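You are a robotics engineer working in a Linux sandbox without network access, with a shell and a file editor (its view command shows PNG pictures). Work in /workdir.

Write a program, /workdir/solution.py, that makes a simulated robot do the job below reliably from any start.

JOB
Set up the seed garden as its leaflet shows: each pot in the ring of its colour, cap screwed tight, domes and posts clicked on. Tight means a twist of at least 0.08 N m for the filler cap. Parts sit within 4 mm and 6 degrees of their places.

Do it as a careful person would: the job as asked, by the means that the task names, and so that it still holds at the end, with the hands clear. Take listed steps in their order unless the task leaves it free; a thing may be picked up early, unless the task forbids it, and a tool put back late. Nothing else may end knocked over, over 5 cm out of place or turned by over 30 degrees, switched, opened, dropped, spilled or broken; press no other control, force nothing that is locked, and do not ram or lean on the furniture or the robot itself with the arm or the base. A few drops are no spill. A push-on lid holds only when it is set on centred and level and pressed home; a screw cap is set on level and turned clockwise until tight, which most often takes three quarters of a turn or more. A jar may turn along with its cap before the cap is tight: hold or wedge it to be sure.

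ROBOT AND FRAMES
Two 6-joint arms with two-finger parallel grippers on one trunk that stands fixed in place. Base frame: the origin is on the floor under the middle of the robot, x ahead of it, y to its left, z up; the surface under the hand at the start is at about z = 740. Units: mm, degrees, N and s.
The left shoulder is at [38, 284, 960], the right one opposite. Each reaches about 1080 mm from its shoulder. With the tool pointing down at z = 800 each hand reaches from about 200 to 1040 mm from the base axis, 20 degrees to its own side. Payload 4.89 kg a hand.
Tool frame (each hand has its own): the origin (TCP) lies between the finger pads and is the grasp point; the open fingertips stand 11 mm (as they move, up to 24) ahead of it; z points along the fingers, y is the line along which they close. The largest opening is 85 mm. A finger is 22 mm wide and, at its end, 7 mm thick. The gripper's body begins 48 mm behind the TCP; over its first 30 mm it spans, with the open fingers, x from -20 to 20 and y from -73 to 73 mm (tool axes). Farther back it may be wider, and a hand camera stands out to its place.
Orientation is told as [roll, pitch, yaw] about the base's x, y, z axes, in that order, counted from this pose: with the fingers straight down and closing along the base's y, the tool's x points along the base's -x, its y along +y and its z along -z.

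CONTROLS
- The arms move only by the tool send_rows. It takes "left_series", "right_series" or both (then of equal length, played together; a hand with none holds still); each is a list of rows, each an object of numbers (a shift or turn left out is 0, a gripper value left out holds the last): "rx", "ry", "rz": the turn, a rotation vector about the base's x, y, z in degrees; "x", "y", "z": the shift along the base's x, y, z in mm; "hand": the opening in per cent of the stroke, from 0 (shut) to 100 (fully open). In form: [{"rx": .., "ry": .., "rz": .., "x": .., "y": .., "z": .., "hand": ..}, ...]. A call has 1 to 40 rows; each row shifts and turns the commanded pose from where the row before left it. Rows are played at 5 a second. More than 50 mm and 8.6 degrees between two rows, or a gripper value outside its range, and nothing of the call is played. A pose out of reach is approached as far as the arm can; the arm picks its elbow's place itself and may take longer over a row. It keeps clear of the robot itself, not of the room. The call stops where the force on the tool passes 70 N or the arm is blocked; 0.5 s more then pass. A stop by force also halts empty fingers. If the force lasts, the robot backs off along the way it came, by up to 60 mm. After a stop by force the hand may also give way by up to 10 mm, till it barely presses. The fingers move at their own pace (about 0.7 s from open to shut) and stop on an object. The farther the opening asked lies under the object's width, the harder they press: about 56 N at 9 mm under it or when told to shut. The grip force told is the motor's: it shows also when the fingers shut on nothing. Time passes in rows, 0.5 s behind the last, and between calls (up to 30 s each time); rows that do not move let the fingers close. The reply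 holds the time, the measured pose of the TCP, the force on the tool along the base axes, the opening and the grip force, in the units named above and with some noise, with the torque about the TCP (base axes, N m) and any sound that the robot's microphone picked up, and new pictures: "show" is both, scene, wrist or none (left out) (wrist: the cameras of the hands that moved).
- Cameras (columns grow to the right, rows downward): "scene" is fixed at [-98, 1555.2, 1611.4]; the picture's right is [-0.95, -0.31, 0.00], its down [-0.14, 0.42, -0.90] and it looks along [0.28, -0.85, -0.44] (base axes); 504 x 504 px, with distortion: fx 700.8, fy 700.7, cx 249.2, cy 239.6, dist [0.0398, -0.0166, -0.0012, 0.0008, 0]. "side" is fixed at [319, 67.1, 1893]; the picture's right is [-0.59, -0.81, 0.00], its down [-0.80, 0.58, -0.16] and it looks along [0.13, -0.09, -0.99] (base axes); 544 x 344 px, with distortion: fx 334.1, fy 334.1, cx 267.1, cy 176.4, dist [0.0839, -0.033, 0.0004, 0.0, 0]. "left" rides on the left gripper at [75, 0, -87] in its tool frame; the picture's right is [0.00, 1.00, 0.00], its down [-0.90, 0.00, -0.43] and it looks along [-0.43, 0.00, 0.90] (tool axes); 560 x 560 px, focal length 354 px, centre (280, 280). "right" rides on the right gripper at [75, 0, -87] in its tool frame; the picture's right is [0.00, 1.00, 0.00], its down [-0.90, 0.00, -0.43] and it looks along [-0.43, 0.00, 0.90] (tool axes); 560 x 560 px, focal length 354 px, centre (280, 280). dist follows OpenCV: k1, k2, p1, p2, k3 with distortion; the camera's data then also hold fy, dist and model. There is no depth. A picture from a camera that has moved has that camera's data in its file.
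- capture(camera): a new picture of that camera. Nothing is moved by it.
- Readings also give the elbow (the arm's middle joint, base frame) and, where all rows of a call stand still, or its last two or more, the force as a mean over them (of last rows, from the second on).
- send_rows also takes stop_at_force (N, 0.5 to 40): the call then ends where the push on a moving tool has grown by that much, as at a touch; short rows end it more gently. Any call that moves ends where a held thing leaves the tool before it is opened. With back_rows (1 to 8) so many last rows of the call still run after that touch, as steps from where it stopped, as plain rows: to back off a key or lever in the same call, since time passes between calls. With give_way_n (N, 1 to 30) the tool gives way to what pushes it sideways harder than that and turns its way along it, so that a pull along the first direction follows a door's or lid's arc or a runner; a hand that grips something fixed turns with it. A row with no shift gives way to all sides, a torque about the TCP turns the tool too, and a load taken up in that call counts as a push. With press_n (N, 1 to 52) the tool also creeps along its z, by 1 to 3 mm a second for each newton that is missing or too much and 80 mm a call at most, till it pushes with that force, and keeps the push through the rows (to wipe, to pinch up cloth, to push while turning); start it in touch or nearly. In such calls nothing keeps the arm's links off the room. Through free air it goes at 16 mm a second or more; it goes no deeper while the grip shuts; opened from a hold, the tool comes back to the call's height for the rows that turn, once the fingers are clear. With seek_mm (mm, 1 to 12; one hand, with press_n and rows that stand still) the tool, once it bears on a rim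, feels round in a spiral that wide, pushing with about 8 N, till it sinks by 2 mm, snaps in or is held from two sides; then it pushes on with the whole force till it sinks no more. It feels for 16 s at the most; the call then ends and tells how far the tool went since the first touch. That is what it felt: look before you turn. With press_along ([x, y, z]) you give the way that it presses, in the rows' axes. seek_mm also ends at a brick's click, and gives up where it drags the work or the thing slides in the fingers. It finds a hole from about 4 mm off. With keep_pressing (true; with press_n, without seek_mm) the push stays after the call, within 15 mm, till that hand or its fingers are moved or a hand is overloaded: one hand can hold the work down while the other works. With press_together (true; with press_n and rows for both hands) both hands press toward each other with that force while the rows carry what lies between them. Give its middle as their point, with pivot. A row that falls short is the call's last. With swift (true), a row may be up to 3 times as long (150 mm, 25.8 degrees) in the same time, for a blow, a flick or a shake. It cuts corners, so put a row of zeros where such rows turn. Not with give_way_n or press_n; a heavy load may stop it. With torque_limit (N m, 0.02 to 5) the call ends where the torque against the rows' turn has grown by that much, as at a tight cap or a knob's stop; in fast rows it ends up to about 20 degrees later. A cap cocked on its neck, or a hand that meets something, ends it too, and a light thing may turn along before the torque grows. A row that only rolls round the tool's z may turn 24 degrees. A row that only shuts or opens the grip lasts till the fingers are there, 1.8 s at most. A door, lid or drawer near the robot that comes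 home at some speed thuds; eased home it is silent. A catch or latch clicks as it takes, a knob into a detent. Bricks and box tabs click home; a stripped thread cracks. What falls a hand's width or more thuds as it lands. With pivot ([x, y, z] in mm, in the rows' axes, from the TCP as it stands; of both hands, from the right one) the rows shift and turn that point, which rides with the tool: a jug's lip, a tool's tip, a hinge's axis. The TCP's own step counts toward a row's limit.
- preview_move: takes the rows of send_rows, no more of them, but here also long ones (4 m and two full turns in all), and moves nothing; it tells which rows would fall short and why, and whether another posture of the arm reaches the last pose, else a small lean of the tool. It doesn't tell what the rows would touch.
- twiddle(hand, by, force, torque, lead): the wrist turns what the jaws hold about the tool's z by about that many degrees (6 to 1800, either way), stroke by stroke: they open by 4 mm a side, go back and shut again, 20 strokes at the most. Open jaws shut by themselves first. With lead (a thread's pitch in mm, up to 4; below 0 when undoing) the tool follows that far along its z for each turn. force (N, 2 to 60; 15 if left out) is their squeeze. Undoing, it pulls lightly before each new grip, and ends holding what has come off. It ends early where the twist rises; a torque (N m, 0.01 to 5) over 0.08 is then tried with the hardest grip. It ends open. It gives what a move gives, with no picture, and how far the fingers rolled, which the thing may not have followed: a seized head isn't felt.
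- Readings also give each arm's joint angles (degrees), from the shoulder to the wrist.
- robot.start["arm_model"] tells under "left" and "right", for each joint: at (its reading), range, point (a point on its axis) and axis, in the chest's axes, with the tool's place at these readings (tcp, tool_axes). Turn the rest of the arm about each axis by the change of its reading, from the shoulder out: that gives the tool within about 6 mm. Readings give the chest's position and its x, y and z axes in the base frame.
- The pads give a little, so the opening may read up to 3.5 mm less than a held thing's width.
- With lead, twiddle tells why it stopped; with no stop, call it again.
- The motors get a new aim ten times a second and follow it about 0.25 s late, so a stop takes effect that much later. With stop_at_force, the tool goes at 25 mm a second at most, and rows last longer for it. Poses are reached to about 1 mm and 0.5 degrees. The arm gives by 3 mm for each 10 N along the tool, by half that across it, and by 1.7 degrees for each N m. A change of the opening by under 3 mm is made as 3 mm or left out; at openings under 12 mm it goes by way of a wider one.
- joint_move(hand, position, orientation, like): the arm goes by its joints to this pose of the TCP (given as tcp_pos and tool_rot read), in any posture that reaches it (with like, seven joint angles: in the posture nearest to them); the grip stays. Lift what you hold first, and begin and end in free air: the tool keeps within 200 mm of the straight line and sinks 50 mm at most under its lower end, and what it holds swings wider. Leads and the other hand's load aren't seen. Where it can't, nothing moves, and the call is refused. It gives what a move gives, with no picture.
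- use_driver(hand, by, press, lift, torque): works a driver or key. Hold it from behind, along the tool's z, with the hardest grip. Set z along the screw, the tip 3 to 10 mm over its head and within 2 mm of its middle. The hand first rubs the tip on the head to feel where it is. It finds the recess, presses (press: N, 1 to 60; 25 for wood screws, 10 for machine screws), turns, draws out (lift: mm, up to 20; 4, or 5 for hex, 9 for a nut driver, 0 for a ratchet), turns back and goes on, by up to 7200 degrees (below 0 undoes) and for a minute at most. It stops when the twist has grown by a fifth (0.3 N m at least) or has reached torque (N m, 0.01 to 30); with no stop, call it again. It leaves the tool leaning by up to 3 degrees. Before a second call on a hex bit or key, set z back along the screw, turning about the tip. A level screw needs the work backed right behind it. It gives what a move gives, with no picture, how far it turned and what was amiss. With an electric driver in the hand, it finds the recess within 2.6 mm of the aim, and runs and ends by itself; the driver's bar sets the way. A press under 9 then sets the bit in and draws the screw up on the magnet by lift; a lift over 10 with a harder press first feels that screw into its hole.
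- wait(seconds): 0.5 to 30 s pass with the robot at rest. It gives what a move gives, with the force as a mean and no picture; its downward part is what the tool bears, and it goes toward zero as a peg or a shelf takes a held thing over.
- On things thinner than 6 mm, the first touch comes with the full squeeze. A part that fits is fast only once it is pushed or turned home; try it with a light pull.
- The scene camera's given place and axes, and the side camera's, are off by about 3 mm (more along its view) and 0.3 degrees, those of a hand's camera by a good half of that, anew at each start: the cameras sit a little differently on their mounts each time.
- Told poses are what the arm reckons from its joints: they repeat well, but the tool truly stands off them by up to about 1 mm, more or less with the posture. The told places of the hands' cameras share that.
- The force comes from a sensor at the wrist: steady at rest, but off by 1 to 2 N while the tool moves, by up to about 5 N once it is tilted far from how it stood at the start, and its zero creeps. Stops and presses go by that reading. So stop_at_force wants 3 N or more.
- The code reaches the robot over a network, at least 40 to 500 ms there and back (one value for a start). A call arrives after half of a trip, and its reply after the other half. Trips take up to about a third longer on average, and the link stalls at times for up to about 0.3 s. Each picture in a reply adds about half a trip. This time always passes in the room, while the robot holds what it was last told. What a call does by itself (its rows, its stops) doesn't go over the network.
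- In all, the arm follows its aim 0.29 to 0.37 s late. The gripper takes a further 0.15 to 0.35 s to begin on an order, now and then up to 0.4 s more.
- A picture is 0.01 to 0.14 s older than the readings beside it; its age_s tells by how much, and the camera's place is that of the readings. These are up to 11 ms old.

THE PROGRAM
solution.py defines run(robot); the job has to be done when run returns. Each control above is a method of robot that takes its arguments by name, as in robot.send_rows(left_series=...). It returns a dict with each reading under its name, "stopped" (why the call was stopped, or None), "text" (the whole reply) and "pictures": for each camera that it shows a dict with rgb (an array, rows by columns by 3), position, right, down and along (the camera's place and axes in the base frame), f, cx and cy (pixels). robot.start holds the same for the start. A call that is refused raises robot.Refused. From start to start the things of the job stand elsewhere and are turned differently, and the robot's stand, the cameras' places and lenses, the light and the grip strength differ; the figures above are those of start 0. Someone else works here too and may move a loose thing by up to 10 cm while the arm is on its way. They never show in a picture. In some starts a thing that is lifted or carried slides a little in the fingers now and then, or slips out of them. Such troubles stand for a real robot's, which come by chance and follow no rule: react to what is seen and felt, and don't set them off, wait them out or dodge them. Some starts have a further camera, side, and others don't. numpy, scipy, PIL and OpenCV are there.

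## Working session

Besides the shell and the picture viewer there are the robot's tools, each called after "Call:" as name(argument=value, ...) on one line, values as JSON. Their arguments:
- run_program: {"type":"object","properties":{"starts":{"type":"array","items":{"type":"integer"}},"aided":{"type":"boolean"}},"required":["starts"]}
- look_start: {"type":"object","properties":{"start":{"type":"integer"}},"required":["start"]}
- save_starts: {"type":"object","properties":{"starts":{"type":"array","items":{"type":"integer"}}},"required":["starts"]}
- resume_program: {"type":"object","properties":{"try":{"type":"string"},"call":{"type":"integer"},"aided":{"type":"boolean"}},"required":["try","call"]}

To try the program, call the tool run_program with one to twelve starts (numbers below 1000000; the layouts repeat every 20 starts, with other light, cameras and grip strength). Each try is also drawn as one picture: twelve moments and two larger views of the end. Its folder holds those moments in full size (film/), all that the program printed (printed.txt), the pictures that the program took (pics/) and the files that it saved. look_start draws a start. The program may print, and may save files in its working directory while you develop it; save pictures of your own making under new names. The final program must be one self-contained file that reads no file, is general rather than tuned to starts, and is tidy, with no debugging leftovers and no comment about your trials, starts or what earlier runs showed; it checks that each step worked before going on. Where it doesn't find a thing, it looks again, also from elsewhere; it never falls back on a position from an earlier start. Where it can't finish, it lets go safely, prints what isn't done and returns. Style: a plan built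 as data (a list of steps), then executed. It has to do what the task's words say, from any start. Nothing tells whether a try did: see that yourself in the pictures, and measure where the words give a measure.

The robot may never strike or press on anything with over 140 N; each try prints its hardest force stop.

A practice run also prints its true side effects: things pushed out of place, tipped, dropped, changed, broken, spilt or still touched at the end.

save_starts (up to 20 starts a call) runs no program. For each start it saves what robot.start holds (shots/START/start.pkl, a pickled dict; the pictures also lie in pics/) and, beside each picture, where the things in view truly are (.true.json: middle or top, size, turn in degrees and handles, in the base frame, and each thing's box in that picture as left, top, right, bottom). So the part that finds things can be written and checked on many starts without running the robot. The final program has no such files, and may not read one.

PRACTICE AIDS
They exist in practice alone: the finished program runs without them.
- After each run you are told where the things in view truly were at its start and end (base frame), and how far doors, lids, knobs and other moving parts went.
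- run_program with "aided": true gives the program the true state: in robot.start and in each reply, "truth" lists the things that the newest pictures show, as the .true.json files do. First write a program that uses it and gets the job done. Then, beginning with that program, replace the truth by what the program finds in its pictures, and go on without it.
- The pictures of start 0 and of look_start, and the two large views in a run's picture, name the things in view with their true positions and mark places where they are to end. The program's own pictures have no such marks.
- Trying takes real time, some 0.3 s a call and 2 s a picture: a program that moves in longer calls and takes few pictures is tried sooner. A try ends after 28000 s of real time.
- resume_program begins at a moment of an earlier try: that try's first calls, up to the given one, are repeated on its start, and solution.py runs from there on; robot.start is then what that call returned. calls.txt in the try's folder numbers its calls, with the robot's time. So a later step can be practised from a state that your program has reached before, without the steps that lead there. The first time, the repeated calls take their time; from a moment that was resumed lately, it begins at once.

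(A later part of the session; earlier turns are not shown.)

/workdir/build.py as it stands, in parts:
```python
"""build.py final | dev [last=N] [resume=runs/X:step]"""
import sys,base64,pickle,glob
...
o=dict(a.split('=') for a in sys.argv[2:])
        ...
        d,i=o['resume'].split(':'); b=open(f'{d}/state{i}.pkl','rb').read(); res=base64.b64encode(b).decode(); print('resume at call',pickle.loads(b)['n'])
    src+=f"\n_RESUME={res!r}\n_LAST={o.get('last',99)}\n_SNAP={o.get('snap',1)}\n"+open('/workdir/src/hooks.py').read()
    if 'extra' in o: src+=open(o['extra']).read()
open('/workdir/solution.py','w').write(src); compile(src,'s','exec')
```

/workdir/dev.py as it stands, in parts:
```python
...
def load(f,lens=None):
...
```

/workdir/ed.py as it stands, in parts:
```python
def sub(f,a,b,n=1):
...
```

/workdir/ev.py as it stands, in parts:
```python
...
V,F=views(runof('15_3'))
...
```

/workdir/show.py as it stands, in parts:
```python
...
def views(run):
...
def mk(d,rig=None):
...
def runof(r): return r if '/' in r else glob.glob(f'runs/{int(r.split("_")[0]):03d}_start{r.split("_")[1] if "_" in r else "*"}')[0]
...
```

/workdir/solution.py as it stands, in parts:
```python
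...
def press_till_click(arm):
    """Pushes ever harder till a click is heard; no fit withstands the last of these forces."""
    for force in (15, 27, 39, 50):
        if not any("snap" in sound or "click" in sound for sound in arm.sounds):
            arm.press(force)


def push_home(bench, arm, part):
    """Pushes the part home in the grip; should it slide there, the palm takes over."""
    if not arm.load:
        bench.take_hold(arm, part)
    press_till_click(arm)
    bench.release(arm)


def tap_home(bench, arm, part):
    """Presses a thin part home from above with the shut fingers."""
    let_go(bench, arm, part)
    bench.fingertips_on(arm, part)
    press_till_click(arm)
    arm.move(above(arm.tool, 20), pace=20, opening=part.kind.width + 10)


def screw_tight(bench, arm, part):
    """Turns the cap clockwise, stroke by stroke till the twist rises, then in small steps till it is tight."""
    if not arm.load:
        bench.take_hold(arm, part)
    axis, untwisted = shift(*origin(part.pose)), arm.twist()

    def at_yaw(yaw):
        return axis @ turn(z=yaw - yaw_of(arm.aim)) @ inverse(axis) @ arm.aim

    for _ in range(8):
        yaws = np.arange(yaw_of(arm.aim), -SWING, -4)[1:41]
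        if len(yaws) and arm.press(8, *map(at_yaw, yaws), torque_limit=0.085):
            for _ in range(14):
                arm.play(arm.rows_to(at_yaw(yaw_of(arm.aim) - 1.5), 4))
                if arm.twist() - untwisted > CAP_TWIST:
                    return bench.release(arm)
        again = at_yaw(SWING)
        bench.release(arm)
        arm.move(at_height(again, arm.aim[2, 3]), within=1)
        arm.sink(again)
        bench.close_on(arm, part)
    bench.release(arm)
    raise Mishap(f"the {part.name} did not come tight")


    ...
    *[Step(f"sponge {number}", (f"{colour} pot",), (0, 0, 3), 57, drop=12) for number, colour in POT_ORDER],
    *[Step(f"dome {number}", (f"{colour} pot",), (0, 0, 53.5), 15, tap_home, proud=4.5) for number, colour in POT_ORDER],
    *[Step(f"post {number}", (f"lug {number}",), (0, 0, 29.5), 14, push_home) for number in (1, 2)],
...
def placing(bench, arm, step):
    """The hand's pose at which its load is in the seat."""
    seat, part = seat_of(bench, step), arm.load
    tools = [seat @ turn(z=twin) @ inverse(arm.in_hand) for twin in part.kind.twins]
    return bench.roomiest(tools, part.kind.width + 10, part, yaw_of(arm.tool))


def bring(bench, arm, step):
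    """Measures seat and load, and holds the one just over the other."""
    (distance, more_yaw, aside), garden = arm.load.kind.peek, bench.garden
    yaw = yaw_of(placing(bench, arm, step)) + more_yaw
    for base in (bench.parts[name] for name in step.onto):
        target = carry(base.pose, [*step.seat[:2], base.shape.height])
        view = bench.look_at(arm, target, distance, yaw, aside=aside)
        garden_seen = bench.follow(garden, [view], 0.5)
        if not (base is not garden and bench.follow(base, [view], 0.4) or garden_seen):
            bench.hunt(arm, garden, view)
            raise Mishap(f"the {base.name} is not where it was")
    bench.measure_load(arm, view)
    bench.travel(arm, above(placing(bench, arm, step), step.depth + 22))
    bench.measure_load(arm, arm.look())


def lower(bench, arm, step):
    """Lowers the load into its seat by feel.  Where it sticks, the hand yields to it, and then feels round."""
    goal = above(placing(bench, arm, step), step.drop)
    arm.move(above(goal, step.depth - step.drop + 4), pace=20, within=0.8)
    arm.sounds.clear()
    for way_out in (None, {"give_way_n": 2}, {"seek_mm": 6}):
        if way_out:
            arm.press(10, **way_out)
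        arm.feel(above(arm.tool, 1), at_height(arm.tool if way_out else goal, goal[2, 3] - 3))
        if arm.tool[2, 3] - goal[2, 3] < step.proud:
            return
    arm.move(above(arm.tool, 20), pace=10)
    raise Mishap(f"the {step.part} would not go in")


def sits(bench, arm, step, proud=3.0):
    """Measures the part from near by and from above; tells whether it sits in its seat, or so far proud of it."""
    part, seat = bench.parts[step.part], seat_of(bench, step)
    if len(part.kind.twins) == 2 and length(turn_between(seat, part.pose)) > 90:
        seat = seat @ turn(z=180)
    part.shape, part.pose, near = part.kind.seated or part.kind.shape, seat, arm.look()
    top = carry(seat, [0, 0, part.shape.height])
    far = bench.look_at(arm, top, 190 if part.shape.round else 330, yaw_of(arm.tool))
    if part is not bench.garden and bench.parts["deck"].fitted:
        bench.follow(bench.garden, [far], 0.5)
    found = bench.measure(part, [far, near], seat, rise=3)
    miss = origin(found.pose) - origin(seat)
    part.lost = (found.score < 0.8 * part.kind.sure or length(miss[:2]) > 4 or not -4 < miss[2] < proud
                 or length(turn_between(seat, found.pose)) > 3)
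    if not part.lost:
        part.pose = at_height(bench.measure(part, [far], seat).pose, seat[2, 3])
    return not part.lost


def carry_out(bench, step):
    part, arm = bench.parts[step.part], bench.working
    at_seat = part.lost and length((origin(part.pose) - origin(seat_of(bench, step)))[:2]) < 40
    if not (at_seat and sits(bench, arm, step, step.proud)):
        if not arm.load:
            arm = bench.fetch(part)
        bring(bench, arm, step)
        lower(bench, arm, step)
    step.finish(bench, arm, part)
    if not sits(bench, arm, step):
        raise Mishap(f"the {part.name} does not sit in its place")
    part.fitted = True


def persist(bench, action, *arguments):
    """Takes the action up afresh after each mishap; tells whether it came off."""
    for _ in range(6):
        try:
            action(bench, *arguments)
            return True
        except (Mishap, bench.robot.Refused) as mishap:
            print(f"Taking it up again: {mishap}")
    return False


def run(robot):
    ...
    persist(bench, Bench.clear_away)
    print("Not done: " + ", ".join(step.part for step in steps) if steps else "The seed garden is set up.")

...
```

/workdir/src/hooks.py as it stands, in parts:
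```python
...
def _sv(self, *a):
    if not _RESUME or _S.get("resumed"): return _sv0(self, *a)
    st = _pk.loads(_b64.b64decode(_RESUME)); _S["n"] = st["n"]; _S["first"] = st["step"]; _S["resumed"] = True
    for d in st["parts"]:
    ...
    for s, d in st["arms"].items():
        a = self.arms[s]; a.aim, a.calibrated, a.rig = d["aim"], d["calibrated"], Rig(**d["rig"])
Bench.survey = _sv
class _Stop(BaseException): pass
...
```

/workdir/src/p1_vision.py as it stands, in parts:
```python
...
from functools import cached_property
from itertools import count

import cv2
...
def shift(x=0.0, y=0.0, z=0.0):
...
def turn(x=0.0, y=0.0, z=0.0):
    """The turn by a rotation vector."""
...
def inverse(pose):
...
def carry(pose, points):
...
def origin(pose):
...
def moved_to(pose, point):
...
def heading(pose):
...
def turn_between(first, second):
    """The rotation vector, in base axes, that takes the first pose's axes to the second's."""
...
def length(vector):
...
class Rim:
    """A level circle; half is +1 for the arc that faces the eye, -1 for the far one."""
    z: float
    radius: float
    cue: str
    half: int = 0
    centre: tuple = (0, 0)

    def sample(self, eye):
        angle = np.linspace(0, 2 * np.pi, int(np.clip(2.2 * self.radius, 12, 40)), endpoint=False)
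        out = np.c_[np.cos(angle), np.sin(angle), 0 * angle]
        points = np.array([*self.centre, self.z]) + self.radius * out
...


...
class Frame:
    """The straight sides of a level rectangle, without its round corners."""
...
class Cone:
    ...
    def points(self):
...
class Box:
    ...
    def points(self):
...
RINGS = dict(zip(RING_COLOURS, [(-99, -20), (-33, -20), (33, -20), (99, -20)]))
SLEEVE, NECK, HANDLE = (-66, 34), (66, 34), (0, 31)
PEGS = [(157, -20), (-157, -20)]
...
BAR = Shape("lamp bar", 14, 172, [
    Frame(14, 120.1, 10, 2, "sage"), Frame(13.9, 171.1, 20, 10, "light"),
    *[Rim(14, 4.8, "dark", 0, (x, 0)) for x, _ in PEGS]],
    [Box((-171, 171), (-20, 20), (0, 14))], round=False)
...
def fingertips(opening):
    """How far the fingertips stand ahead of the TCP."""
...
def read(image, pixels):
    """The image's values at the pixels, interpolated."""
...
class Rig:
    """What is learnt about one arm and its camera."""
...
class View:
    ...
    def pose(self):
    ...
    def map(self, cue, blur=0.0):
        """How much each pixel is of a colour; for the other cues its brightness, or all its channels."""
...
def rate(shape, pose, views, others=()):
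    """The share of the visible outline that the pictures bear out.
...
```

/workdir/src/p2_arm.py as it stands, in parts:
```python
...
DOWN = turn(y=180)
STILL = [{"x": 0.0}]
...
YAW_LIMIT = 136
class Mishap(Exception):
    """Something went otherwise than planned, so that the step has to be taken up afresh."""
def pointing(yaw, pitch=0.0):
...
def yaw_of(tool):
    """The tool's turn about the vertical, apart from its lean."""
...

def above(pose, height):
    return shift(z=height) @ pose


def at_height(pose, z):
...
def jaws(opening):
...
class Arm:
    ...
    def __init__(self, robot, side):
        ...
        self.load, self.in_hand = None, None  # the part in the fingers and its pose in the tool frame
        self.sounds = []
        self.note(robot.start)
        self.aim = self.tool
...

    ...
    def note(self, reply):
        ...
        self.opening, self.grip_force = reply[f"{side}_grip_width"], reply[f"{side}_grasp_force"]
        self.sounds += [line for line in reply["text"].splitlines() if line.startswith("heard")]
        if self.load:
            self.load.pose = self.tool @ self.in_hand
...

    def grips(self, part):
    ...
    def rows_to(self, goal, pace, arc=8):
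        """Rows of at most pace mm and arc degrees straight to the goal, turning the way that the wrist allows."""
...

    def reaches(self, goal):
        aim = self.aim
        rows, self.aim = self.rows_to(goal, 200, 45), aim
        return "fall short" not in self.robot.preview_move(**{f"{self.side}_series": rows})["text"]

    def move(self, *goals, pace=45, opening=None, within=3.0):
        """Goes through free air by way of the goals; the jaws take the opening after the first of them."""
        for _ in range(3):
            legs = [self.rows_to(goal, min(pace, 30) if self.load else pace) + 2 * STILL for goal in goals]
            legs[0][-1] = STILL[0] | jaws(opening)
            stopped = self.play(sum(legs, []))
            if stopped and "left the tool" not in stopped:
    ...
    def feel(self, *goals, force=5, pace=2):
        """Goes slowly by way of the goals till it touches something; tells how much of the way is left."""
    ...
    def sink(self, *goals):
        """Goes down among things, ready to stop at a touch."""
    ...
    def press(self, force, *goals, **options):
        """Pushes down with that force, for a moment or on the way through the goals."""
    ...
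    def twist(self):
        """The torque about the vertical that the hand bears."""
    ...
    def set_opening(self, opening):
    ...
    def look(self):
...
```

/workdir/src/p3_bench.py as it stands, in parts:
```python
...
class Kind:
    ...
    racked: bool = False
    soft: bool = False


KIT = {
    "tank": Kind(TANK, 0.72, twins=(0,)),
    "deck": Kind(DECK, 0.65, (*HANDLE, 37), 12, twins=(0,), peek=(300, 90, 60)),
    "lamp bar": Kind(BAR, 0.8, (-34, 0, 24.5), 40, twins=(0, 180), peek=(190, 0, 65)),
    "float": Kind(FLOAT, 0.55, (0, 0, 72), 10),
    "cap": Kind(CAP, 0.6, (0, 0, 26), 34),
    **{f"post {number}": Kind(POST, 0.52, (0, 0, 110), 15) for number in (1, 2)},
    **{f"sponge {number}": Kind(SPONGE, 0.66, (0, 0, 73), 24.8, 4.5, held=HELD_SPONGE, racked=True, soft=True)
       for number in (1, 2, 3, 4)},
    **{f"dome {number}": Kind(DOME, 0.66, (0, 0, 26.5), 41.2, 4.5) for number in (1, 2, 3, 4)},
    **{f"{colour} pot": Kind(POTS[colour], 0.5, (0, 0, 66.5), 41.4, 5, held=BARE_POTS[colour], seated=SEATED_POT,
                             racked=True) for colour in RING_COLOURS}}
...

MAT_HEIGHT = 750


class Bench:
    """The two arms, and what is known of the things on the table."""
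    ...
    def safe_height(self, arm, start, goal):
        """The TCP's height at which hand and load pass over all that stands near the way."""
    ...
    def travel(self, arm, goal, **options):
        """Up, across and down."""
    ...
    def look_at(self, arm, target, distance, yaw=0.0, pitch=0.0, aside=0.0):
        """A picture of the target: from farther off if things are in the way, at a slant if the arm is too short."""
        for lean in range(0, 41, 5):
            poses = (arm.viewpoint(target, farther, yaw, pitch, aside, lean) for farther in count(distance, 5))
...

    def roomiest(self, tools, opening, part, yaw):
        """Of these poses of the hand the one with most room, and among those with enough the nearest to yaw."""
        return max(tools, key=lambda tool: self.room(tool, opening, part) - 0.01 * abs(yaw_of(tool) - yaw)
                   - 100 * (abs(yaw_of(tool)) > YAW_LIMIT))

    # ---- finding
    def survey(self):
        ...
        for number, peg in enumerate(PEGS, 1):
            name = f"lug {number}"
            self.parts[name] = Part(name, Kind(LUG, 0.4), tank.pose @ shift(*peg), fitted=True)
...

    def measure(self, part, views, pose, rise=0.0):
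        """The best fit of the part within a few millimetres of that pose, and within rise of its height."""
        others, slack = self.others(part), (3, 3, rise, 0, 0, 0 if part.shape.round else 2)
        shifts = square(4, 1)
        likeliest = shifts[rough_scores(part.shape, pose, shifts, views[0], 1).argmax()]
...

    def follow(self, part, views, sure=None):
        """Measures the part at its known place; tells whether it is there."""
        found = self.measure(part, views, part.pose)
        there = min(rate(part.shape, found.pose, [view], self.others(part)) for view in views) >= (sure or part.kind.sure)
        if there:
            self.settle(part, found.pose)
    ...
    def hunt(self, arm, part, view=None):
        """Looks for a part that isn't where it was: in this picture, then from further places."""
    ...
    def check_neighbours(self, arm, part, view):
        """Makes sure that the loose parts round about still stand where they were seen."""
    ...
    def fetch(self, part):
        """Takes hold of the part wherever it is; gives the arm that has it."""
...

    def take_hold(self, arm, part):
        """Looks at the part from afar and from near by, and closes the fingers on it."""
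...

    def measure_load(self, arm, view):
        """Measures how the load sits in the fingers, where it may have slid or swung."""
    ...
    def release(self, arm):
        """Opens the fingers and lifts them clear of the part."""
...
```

```bash
cd /workdir && cp -r src src_025 && python3 - <<'E'
from ed import sub
# ---- arm
sub('p2','''    def reaches(self, goal):
        aim = self.aim
        rows, self.aim = self.rows_to(goal, 200, 45), aim
''','''    def reaches(self, *goals):
        aim = self.aim
        rows, self.aim = [row for goal in goals for row in self.rows_to(goal, 200, 45)], aim
''')
sub('p2','''        self.sounds = []
''','''        self.clicked = False
''')
sub('p2','''        self.sounds += [line for line in reply["text"].splitlines() if line.startswith("heard")]
''','''        self.clicked |= any(line.startswith("heard") and ("snap" in line or "click" in line)
                            for line in reply["text"].splitlines())
''')
sub('p2','''        for _ in range(3):
            if not self.play([jaws(opening)] + 2 * STILL):
                return
''','''        if self.play([jaws(opening)] + 2 * STILL):
            self.play(4 * STILL)
            if abs(self.opening - opening) > 3:
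                self.play([jaws(opening)] + 2 * STILL)
''')
sub('p2','''def above(pose, height):''','''def leaning(tool, lean):
    """The hand swung round its pads, with the fingertips no lower than before."""
    return above(tool @ shift(z=12) @ turn(y=lean) @ shift(z=-12), 0.14 * abs(lean))


def above(pose, height):''')
# ---- bench
sub('p3','''    soft: bool = False

''','''    soft: bool = False
    ends: tuple = ()            # further grips, good only for dragging it

''')
sub('p3','''twins=(0, 180), peek=(190, 0, 65)),''','''twins=(0, 180), peek=(190, 0, 65),
                     ends=tuple((x, 0, 24.5) for x in (130, -130, 160, -160))),''')
sub('p3','''MAT_HEIGHT = 750
''','''MAT_HEIGHT = 750
HOLDS = [(0, 20), (0, 10), (12, 10), (24, 10), (36, 10)]   # the hand's lean and the jaws' play, the best first
''')
sub('p3','''at a slant if the arm is too short."""
        for lean in range(0, 41, 5):''','''at a slant if it is out of reach."""
        for lean in sorted(range(-40, 41, 5), key=abs):''')
sub('p3','''    def roomiest(self, tools, opening, part, yaw):
        """Of these poses of the hand the one with most room, and among those with enough the nearest to yaw."""
        return max(tools, key=lambda tool: self.room(tool, opening, part) - 0.01 * abs(yaw_of(tool) - yaw)
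                   - 100 * (abs(yaw_of(tool)) > YAW_LIMIT))
''','''    def roomiest(self, arm, tools, opening, part, yaw, least=-np.inf):
        """The pose with most room among those that the arm reaches, the nearer to yaw the better; or None."""
        rooms = [(self.room(tool, opening, part), tool) for tool in tools if abs(yaw_of(tool)) < YAW_LIMIT]
        for room, tool in sorted(rooms, key=lambda pair: 0.01 * abs(yaw_of(pair[1]) - yaw) - pair[0]):
            if room >= least and arm.reaches(above(tool, 70), above(tool, -8)):
                return tool
        return None
''')
sub('p3','''    def measure(self, part, views, pose, rise=0.0):
        """The best fit of the part within a few millimetres of that pose, and within rise of its height."""
        others, slack = self.others(part), (3, 3, rise, 0, 0, 0 if part.shape.round else 2)
''','''    def measure(self, part, views, pose, rise=0.0):
        """The best fit of the part within a few millimetres of that pose; it or its ends may stand higher by rise."""
        others, slack = self.others(part), (3, 3, rise, *((0, 0, 0) if part.shape.round else (rise / 2, rise / 2, 2)))
''')
sub('p3','''    def follow(self, part, views, sure=None):
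        """Measures the part at its known place; tells whether it is there."""
        found = self.measure(part, views, part.pose)
        there = min(rate(part.shape, found.pose, [view], self.others(part)) for view in views) >= (sure or part.kind.sure)
''','''    def follow(self, part, views, sure, rise=0.0):
        """Measures the part at its known place; tells whether it is there."""
        found = self.measure(part, views, part.pose, rise)
        there = min(rate(part.shape, found.pose, [view], self.others(part)) for view in views) >= sure
''')
s=open('src/p3_bench.py').read()
a=s.index('    def take_hold(self'); b=s.index('    def measure_load(')
s=s[:a]+'''    def choose_hold(self, arm, part):
        """The most upright hold for which there is room: the grip, the hand's pose in the part's frame, the opening."""
        kind = part.kind
        for least, grip, (lean, play) in product((4, 0), (kind.grip, *kind.ends), HOLDS):
            tools = [leaning(part.pose @ turn(z=twin) @ shift(*grip) @ DOWN, angle)
                     for twin in kind.twins for angle in {lean, -lean}]
            tool = self.roomiest(arm, tools, kind.width + play, part, 0, least)
            if tool is not None:
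                return grip, inverse(part.pose) @ tool, kind.width + play
        raise Mishap(f"there is no room to take hold of the {part.name}")

    def take_hold(self, arm, part):
        """Looks at the part from afar and from near by, and closes the fingers on it."""
        (grip, hold, opening), views = self.choose_hold(arm, part), []

        def keep_track():
            views.append(arm.look())
            if not any(self.follow(part, views, 0.8 * part.kind.sure, rise) for rise in (0, 3)):
                self.hunt(arm, part, views[-1])
                raise Mishap(f"the {part.name} has been moved")
            return part.pose @ hold

        tool = part.pose @ hold
        far, near = max(self.safe_height(arm, tool, tool), tool[2, 3] + 120), part.points[:, 2].max() + 42
        self.travel(arm, at_height(tool, far), opening=opening)
        tool = keep_track()
        self.check_neighbours(arm, part, views[0])
        arm.move(at_height(tool, far))
        arm.sink(at_height(tool, near))
        tool = keep_track()
        arm.sink(at_height(tool, near - 6), tool)
        self.close_on(arm, part)
        if grip in part.kind.ends:
            arm.feel(above(arm.aim, 2), shift(*(origin(part.home) - origin(part.pose))[:2], 2) @ arm.aim,
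                     force=12, pace=5)
            self.release(arm)
            raise Mishap(f"the {part.name} had to be dragged clear first")

    def close_on(self, arm, part):
        kind, opening = part.kind, arm.opening
        arm.set_opening(kind.width - kind.squeeze)
        if not arm.grips(part):
            arm.set_opening(opening)
            raise Mishap(f"the fingers did not close on the {part.name}")
        if part.shape.round:
            part.pose = part.pose @ turn(z=yaw_of(arm.tool) - heading(part.pose))
        flat = (arm.opening + 0.5) / kind.width if kind.soft else 1.0
        part.shape = replace(kind.held or kind.shape, flat=flat, tint=None)
        arm.load, arm.in_hand, arm.clicked = part, inverse(arm.tool) @ part.pose, False

    def fingertips_on(self, arm, part):
        """Sets the shut fingers on the middle of the part's top."""
        top = carry(part.pose, [0, 0, part.shape.height]) + [0, 0, fingertips(0)]
        tools = [moved_to(pointing(yaw), top) for yaw in [yaw_of(arm.tool), *range(-135, 136, 15)]]
        tool = self.roomiest(arm, tools, 0, part, yaw_of(arm.tool))
        if tool is None:
            raise Mishap(f"the {part.name} is out of reach")
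        self.travel(arm, above(tool, 22), opening=0, within=1.5)
        if arm.feel(above(tool, -6)) < 1:
            raise Mishap(f"the {part.name} cannot be felt")

'''+s[b:]
open('src/p3_bench.py','w').write(s)
sub('p1','from itertools import count\n','from itertools import count, product\n')
E
cat > src/p4_job.py <<'E'


# ---------------------------------------------------------------------------- finishing a joint
# Each of these begins with the part resting in its seat, in the fingers or not,
# and tells whether it was heard or felt to be home.

CAP_TWIST = 0.115   # N m, safely over the 0.08 asked for
SWING = 82          # the wrist screws from this yaw to its opposite


def let_go(bench, arm, part):
    if arm.load:
        bench.release(arm)
    return False


def press_till_click(arm):
    """Pushes ever harder till a click is heard; no fit withstands the last of these forces."""
    for force in (15, 27, 39, 50):
        if not arm.clicked:
            arm.press(force)


def push_home(bench, arm, part):
    """Pushes the part home in the grip; should it slide there, the palm takes over."""
    if not arm.load:
        bench.take_hold(arm, part)
    press_till_click(arm)
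    bench.release(arm)
    return arm.clicked


def tap_home(bench, arm, part):
    """Presses a thin part home from above with the shut fingers."""
    let_go(bench, arm, part)
    bench.fingertips_on(arm, part)
    press_till_click(arm)
    proud = arm.tool[2, 3] - fingertips(0) - part.shape.height - part.seat[2, 3]
    arm.move(above(arm.tool, 20), pace=20, opening=part.kind.width + 10)
    if not arm.clicked and proud > 2:
        bench.take_hold(arm, part)
        raise Mishap(f"the {part.name} sat askew")
    return arm.clicked


def screw_tight(bench, arm, part):
    """Turns the cap clockwise, stroke by stroke till the twist rises, then in small steps till it is tight.

    The hand bears down all the while, so that deck and tank can neither turn along nor tip."""
    if not arm.load:
        bench.take_hold(arm, part)
    axis, untwisted, turned = shift(*origin(part.pose)), arm.twist(), 0.0

    def at_yaw(yaw):
        return axis @ turn(z=yaw - yaw_of(arm.aim)) @ inverse(axis) @ arm.aim

    for _ in range(8):
        first, upright = yaw_of(arm.aim), arm.aim[2, 2] < -0.995
        yaws = np.arange(first, -SWING, -4)[1:41]
        stiff = upright and len(yaws) and arm.press(10, *map(at_yaw, yaws), torque_limit=0.085)
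        turned += first - yaw_of(arm.aim)
        for _ in range(14 if stiff else 0):
            arm.press(15, arm.aim, at_yaw(yaw_of(arm.aim) - 1.5), keep_pressing=True)
            if arm.twist() - untwisted > CAP_TWIST:
                bench.release(arm)
                return turned > 180   # a cocked cap binds sooner
        again = moved_to(pointing(SWING), [*origin(axis)[:2], part.pose[2, 3] + part.kind.grip[2]])
        bench.release(arm)
        arm.move(at_height(again, arm.aim[2, 3]), within=1)
        arm.sink(again)
        bench.close_on(arm, part)
    bench.release(arm)
    raise Mishap(f"the {part.name} did not come tight")


# ---------------------------------------------------------------------------- the plan

@dataclass(eq=False)
class Step:
    part: str
    onto: tuple         # the one or two parts that take it
    seat: tuple         # its origin in their frame
    depth: float        # how far it goes in
    finish: callable = let_go
    proud: float = 6    # how far over its seat it may come to rest before it is finished
    drop: float = 0     # the last of the way, where the fingers cannot follow


POT_ORDER = list(enumerate(("orange", "yellow", "purple", "green"), 1))
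LAY_DECK = Step("deck", ("tank",), (0, 0, 68.2), 34, proud=2.5)
PLAN = [
    Step("float", ("tank",), (*SLEEVE, 22.3), 12),
    LAY_DECK,
    Step("cap", ("deck",), (*NECK, 11.8), 10, screw_tight),
    replace(LAY_DECK),   # only a check, unless the twist has levered the deck out
    *[Step(f"{colour} pot", ("deck",), (*RINGS[colour], -30.5), 41) for _, colour in POT_ORDER],
    *[Step(f"sponge {number}", (f"{colour} pot",), (0, 0, 3), 57, proud=18, drop=9) for number, colour in POT_ORDER],
    *[Step(f"dome {number}", (f"{colour} pot",), (0, 0, 53.5), 15, tap_home, proud=3.5)
      for number, colour in POT_ORDER],
    *[Step(f"post {number}", (f"lug {number}",), (0, 0, 29.5), 14, push_home) for number in (1, 2)],
    Step("lamp bar", ("post 1", "post 2"), (0, 0, 140), 16)]


def seat_of(bench, step):
    first, last = (bench.parts[step.onto[index]].pose for index in (0, -1))
    if len(step.onto) == 2:
        way = origin(first) - origin(last)
        first = shift(*origin(last) + way / 2) @ turn(z=np.degrees(np.arctan2(way[1], way[0])))
    return first @ shift(*step.seat)


def placing(bench, arm, step):
    """The hand's pose at which its load is in the seat."""
    part = arm.load
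    part.seat = seat_of(bench, step)
    tools = [part.seat @ turn(z=twin) @ inverse(arm.in_hand) for twin in part.kind.twins]
    tool = bench.roomiest(arm, tools, part.kind.width + 10, part, yaw_of(arm.tool))
    if tool is None:
        raise Mishap(f"the place of the {part.name} is out of reach")
    return tool


def bring(bench, arm, step):
    """Measures seat and load, and holds the one just over the other."""
    (distance, more_yaw, aside), garden = arm.load.kind.peek, bench.garden
    yaw = yaw_of(placing(bench, arm, step)) + more_yaw
    for base in (bench.parts[name] for name in step.onto):
        target = carry(base.pose, [*step.seat[:2], base.shape.height])
        view = bench.look_at(arm, target, distance, yaw, aside=aside)
        garden_seen = bench.follow(garden, [view], 0.5)
        if not (base is not garden and bench.follow(base, [view], 0.4) or garden_seen):
            bench.hunt(arm, garden, view)
            raise Mishap(f"the {base.name} is not where it was")
    bench.measure_load(arm, view)
    bench.travel(arm, above(placing(bench, arm, step), step.depth + 22))
    bench.measure_load(arm, arm.look())


def lower(bench, arm, step):
    """Lowers the load into its seat by feel.

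    Where it sticks, the hand yields to it under a light push, and else tries again a little to the side."""
    seated = placing(bench, arm, step)
    bottom = seated[2, 3] + (step.drop or -8)

    def is_in():
        return arm.clicked or arm.tool[2, 3] - seated[2, 3] < step.proud

    for attempt in range(12):
        goal = shift(*carry(turn(z=137.5 * attempt), [0.9 * np.sqrt(attempt), 0, 0])) @ seated
        arm.move(above(goal, step.depth + 4), pace=20, within=0.8)
        gap = arm.feel(at_height(goal, bottom))
        if not is_in():
            arm.press(10, give_way_n=2)
            gap = arm.feel(above(arm.tool, 1), at_height(arm.tool, bottom))
        if is_in() and (step.drop or gap > 1):
            return
        fell_through = is_in()
        arm.move(at_height(arm.tool, seated[2, 3] + step.depth + 4), pace=10)
        if fell_through:
            break
    raise Mishap(f"the {step.part} did not find its seat")


def sits(bench, arm, step, proud=3.0):
    """Measures the part from near by and from above; tells whether it sits in its seat, or so far proud of it."""
    part, near = bench.parts[step.part], arm.look()
    part.shape = part.kind.seated or part.kind.shape
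    top = carry(seat_of(bench, step), [0, 0, part.shape.height])
    part.pose = moved_to(part.pose, origin(seat_of(bench, step)))
    far = bench.look_at(arm, top, 190 if part.shape.round else 330, yaw_of(arm.tool))
    if bench.parts["deck"].fitted:
        bench.follow(bench.garden, [far], 0.5)
    part.seat = seat = seat_of(bench, step)
    if len(part.kind.twins) == 2 and length(turn_between(seat, part.pose)) > 90:
        seat = seat @ turn(z=180)
    found = bench.measure(part, [far, near], seat, rise=3)
    miss, askew = origin(found.pose) - origin(seat), turn_between(seat, found.pose)
    part.pose, part.fitted, part.lost = found.pose, False, found.score < 0.8 * part.kind.sure
    if part.lost or length(miss[:2]) > 4 or not -4 < miss[2] < proud or length(askew[:2]) > 1.5 or abs(askew[2]) > 3:
        return False
    part.pose = at_height(bench.measure(part, [far], seat).pose, seat[2, 3])
    return True


def carry_out(bench, step):
    part, arm = bench.parts[step.part], bench.working
    at_seat = not arm.load and length((origin(part.pose) - origin(seat_of(bench, step)))[:2]) < 40
    if not (at_seat and sits(bench, arm, step, min(step.proud, 6))):
        if not arm.load:
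            arm = bench.fetch(part)
        bring(bench, arm, step)
        lower(bench, arm, step)
    if step.finish(bench, arm, part):
        part.pose = part.seat
    elif not sits(bench, arm, step):
        if not part.lost:
            bench.take_hold(arm, part)
        raise Mishap(f"the {part.name} does not sit in its place")
    part.shape, part.fitted, part.lost = part.kind.seated or part.kind.shape, True, False


def persist(bench, action, *arguments):
    """Takes the action up afresh after each mishap; tells whether it came off."""
    for _ in range(8):
        try:
            action(bench, *arguments)
            return True
        except (Mishap, bench.robot.Refused) as mishap:
            print(f"Taking it up again: {mishap}")
    return False


def run(robot):
    bench, steps = Bench(robot), list(PLAN)
    if persist(bench, Bench.survey):
        while steps and persist(bench, carry_out, steps[0]):
            steps.pop(0)
    persist(bench, Bench.clear_away)
    print("Not done: " + ", ".join(step.part for step in steps) if steps else "The seed garden is set up.")
E
python3 - <<'E'
import sys; sys.path.insert(0,'/workdir')
from ed import sub
sub('p3','''        self.home = pose        # where it stood at first
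''','''        self.home = pose        # where it stood at first
        self.seat = None        # where it belongs, as last measured
''')
E
cat ed.py; grep -n "sounds" /workdir/src/*.py
```

```text
def sub(f,a,b,n=1):
    f='/workdir/src/'+[x for x in __import__('os').listdir('/workdir/src') if x.startswith(f)][0]
    s=open(f).read(); assert s.count(a)>=1,(f,a); open(f,'w').write(s.replace(a,b) if n==0 else s.replace(a,b,n))
```

```bash
cd /workdir && for f in runs/02[1-5]*/log.txt; do awk '/^== step/{s=$4} /heard/{x=$0; sub(/.*heard/,"",x); print s, x}' $f; done | cut -c1-60 | sort | uniq -c; python3 - <<'E'
from ed import sub
sub('p3','''        arm.load, arm.in_hand, arm.clicked = part, inverse(arm.tool) @ part.pose, False''','''        arm.load, arm.in_hand, arm.clicked = part, inverse(arm.tool) @ part.pose, False''')
sub('p3','''        rooms = [(self.room(tool, opening, part), tool) for tool in tools if abs(yaw_of(tool)) < YAW_LIMIT]
        for room, tool in sorted(rooms, key=lambda pair: 0.01 * abs(yaw_of(pair[1]) - yaw) - pair[0]):
            if room >= least and arm.reaches(above(tool, 70), above(tool, -8)):
                return tool
''','''        rooms, yaws = np.array([(self.room(tool, opening, part), yaw_of(tool)) for tool in tools]).T
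        for index in np.argsort(0.01 * abs(yaws - yaw) + 100 * (abs(yaws) > YAW_LIMIT) - rooms):
            if rooms[index] >= least and arm.reaches(above(tools[index], 70), above(tools[index], -8)):
                return tools[index]
''')
sub('p4','''    def is_in():
        return arm.clicked or arm.tool[2, 3] - seated[2, 3] < step.proud
''','''    def is_in(doubt=0.0):
        return arm.clicked or arm.tool[2, 3] - seated[2, 3] < step.proud - doubt
''')
sub('p4','''        if not is_in():
            arm.press(10''','''        if not is_in(doubt=1.2):
            arm.press(10''')
sub('p4','''tap_home, proud=3.5)''','''tap_home, proud=4.5)''')
sub('p4','''(0, 0, 68.2), 34, proud=2.5)''','''(0, 0, 68.2), 34, proud=3)''')
sub('p4','''arm.press(15, arm.aim, at_yaw''','''arm.press(12, arm.aim, at_yaw''')
sub('p1','''    cue: str
    centre: tuple = (0, 0)

    def sample(self, eye):
        points, outs = [], []
        for out in np.array([[1, 0, 0], [-1, 0, 0], [0, 1, 0], [0, -1, 0]]):''','''    cue: str
    centre: tuple = (0, 0)
    sides: int = 4    # with 2, only its ends along x

    def sample(self, eye):
        points, outs = [], []
        for out in np.array([[1, 0, 0], [-1, 0, 0], [0, 1, 0], [0, -1, 0]])[:self.sides]:''')
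sub('p1','''    *[Rim(14, 4.8, "dark", 0, (x, 0)) for x, _ in PEGS]],''','''    *7 * [Frame(14, 120.1, 10, 2, "sage", sides=2)], *[Rim(14, 4.8, "dark", 0, (x, 0)) for x, _ in PEGS]],''')
s=open('src/hooks.py').read()
s=s.replace('''_S["first"] = st["step"];''','''_S["first"] = _FIRST if _FIRST is not None else st["step"];''')
s=s.replace('''a.rig = d["aim"], d["calibrated"], Rig(**d["rig"])''','''a.rig = d["aim"], d["calibrated"], Rig(**d["rig"])
        if _AT: a.aim = a.tool; _S["n"] = _AT''')
open('src/hooks.py','w').write(s)
s=open('build.py').read()
s=s.replace('''_SNAP={o.get('snap',1)}\\n"''','''_SNAP={o.get('snap',1)}\\n_FIRST={o.get('first')}\\n_AT={o.get('at',0)}\\n"''')
open('build.py','w').write(s)
E
cat > t4.py <<'E'
from show import *
import sys
for r in sys.argv[1:]:
    run=runof(r); V,F=views(run); out=[]
    for ns,sn,pose,score,rig in F:
        if sn=='BAR' and score>0.45:
            v=mk(V[ns[-1]],rig); oth=[p for p in v.parts if p.shape is not BAR] if not V[ns[-1]]['load'] else []
            out.append(f"{ns[-1]}:{score:.2f}>{rate(BAR,pose,[v],oth):.2f}/{rate(BAR,pose@shift(x=30),[v],oth):.2f}/{rate(BAR,pose@shift(x=-30),[v],oth):.2f}")
    print(r,' '.join(out))
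E
python3 t4.py 25_12 25_13 25_15 23_7 23_8 23_9; sed -n 1,30p ev.py
```

```text
     40 dome : snap
     20 post : snap
25_12 10:0.56>0.42/0.34/0.44 13:0.98>0.98/0.42/0.42 13:0.60>0.40/0.45/0.33 13:0.53>0.36/0.32/0.42 13:0.51>0.35/0.39/0.31 536:1.00>1.00/0.42/0.46 539:0.66>0.01/0.00/0.01 539:0.75>0.99/0.28/0.31 539:0.49>0.35/0.33/0.28 542:0.76>0.58/0.54/0.48 542:0.70>0.47/0.48/0.39 542:0.56>0.38/0.43/0.33 542:0.84>0.67/0.44/0.40 542:0.72>0.56/0.50/0.45 542:0.63>0.43/0.46/0.37 542:0.54>0.37/0.41/0.31 544:0.52>0.34/0.31/0.30 544:1.00>1.00/0.46/0.46 544:0.71>0.54/0.49/0.45 544:0.71>0.54/0.57/0.49 544:0.69>0.52/0.57/0.48 546:0.99>0.98/0.46/0.47 549:0.98>0.99/0.54/0.93 557:0.71>0.96/0.42/0.64 559:0.69>0.94/0.40/0.65 564:0.90>0.85/0.38/0.71 567:0.97>0.97/0.42/0.57
25_13 7:0.45>0.34/0.23/0.36 10:1.00>1.00/0.42/0.42 10:0.62>0.42/0.36/0.45 10:0.53>0.36/0.33/0.42 10:0.51>0.34/0.37/0.29 500:0.97>0.98/0.46/0.42 503:0.97>0.97/0.90/0.56 511:0.69>0.93/0.64/0.41 513:0.61>0.87/0.59/0.35 520:0.78>0.88/0.76/0.44 523:0.77>0.67/0.43/0.36
25_15 7:0.48>0.40/0.24/0.35 7:0.48>0.40/0.24/0.35 10:1.00>1.00/0.43/0.43 10:0.60>0.40/0.44/0.33 10:0.52>0.36/0.32/0.42 10:0.50>0.34/0.40/0.30 548:0.99>0.99/0.46/0.43 551:0.99>0.99/0.97/0.55 559:0.76>0.98/0.69/0.46 561:0.74>0.96/0.65/0.42 566:0.91>0.91/0.83/0.47 569:0.95>0.97/0.55/0.43
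23_7 5:0.46>0.31/0.22/0.37 7:0.96>0.97/0.41/0.41 7:0.61>0.41/0.35/0.44 7:0.49>0.34/0.36/0.28 7:0.49>0.33/0.38/0.28 463:0.97>0.98/0.46/0.41 466:0.95>0.63/0.92/0.55 472:0.74>0.98/0.69/0.45 474:0.68>0.94/0.64/0.41 479:0.78>0.88/0.80/0.44 481:0.76>0.67/0.43/0.36
23_8 5:0.55>0.41/0.39/0.43 5:0.48>0.35/0.23/0.39 7:1.00>1.00/0.42/0.43 7:0.63>0.43/0.45/0.35 7:0.59>0.40/0.34/0.43 7:0.51>0.34/0.38/0.28 478:0.99>0.99/0.42/0.46 481:0.99>0.99/0.55/0.92 487:0.61>0.82/0.34/0.56 489:0.64>0.81/0.39/0.62 494:0.85>0.80/0.37/0.68 496:0.95>0.97/0.42/0.55
23_9 5:0.47>0.33/0.25/0.41 5:0.46>0.33/0.23/0.38 7:1.00>1.00/0.42/0.43 7:0.68>0.46/0.45/0.41 7:0.52>0.36/0.31/0.40 7:0.51>0.35/0.40/0.31 479:0.95>0.92/0.42/0.46 482:0.93>0.80/0.55/0.93 488:0.65>0.89/0.37/0.57 491:0.69>0.93/0.40/0.61 496:0.84>0.79/0.39/0.68 498:0.94>0.96/0.40/0.54
import sys,json
exec(open('/workdir/show.py').read().split("if __name__")[0])
if len(sys.argv)>1: exec(open(sys.argv[1]).read())
names={'seed sponge':SPONGE,'sprouting dome':DOME}
R={}
def ev(v,T,z,tag):
    for nm,sh in names.items():
        tr=[np.array([*t['centre'][:2],z]) for t in T if t['name']==nm]
        vis=[c for c in tr if read(v.free,v.project(c+square(24,24)+[0,0,sh.height])).min()>.99]
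        f=search(sh,v,np.mean([t['centre'] for t in T if t['name']=='seed sponge'],0)*[1,1,0]+[0,0,z],160,most=8)
        for c in vis: R.setdefault((tag,nm,'t'),[]).append(max([x.score for x in f if length(origin(x.pose)-c)<6],default=0))
        if nm=='sprouting dome': tr+=[2*tr[-1]-tr[-2]]+[a-(tr[1]-tr[0])*k for a in tr[:1] for k in (1,-1,-2,-3)] if len(tr)>1 else []
        if len(tr)>2: R.setdefault((tag,nm,'f'),[]).append(max([x.score for x in f if all(length(origin(x.pose)-c)>10 for c in tr)],default=0))
for s in list(range(100,120,1)):
    S=pickle.load(open(f'shots/{s}/start.pkl','rb')); T=json.load(open(f'shots/{s}/pics/000_right.true.json'))['things']
    if not any(t['name']=='seed sponge' for t in T): continue
    for g in (1,1.6):
        p=dict(S['pictures']['right']); w=white_of(p['rgb']); p['rgb']=np.clip(p['rgb']*float(g),0,255).astype(np.uint8)
        ev(View(p,Rig(N,white=w),toolpose(S['right_tcp_pos'],S['right_tool_rot']),85.3),T,750,g)
V,F=views(runof('15_3'))
for n in (10,24,26,28):
    v=mk(V[n]); ev(v,V[n]['truth'],748,'s3')
for k in sorted(R,key=str): a=np.sort(R[k]); print(k,len(a),np.round(a[:4] if k[2]=='t' else a[::-1][:3],2),round(np.median(a),2))
```

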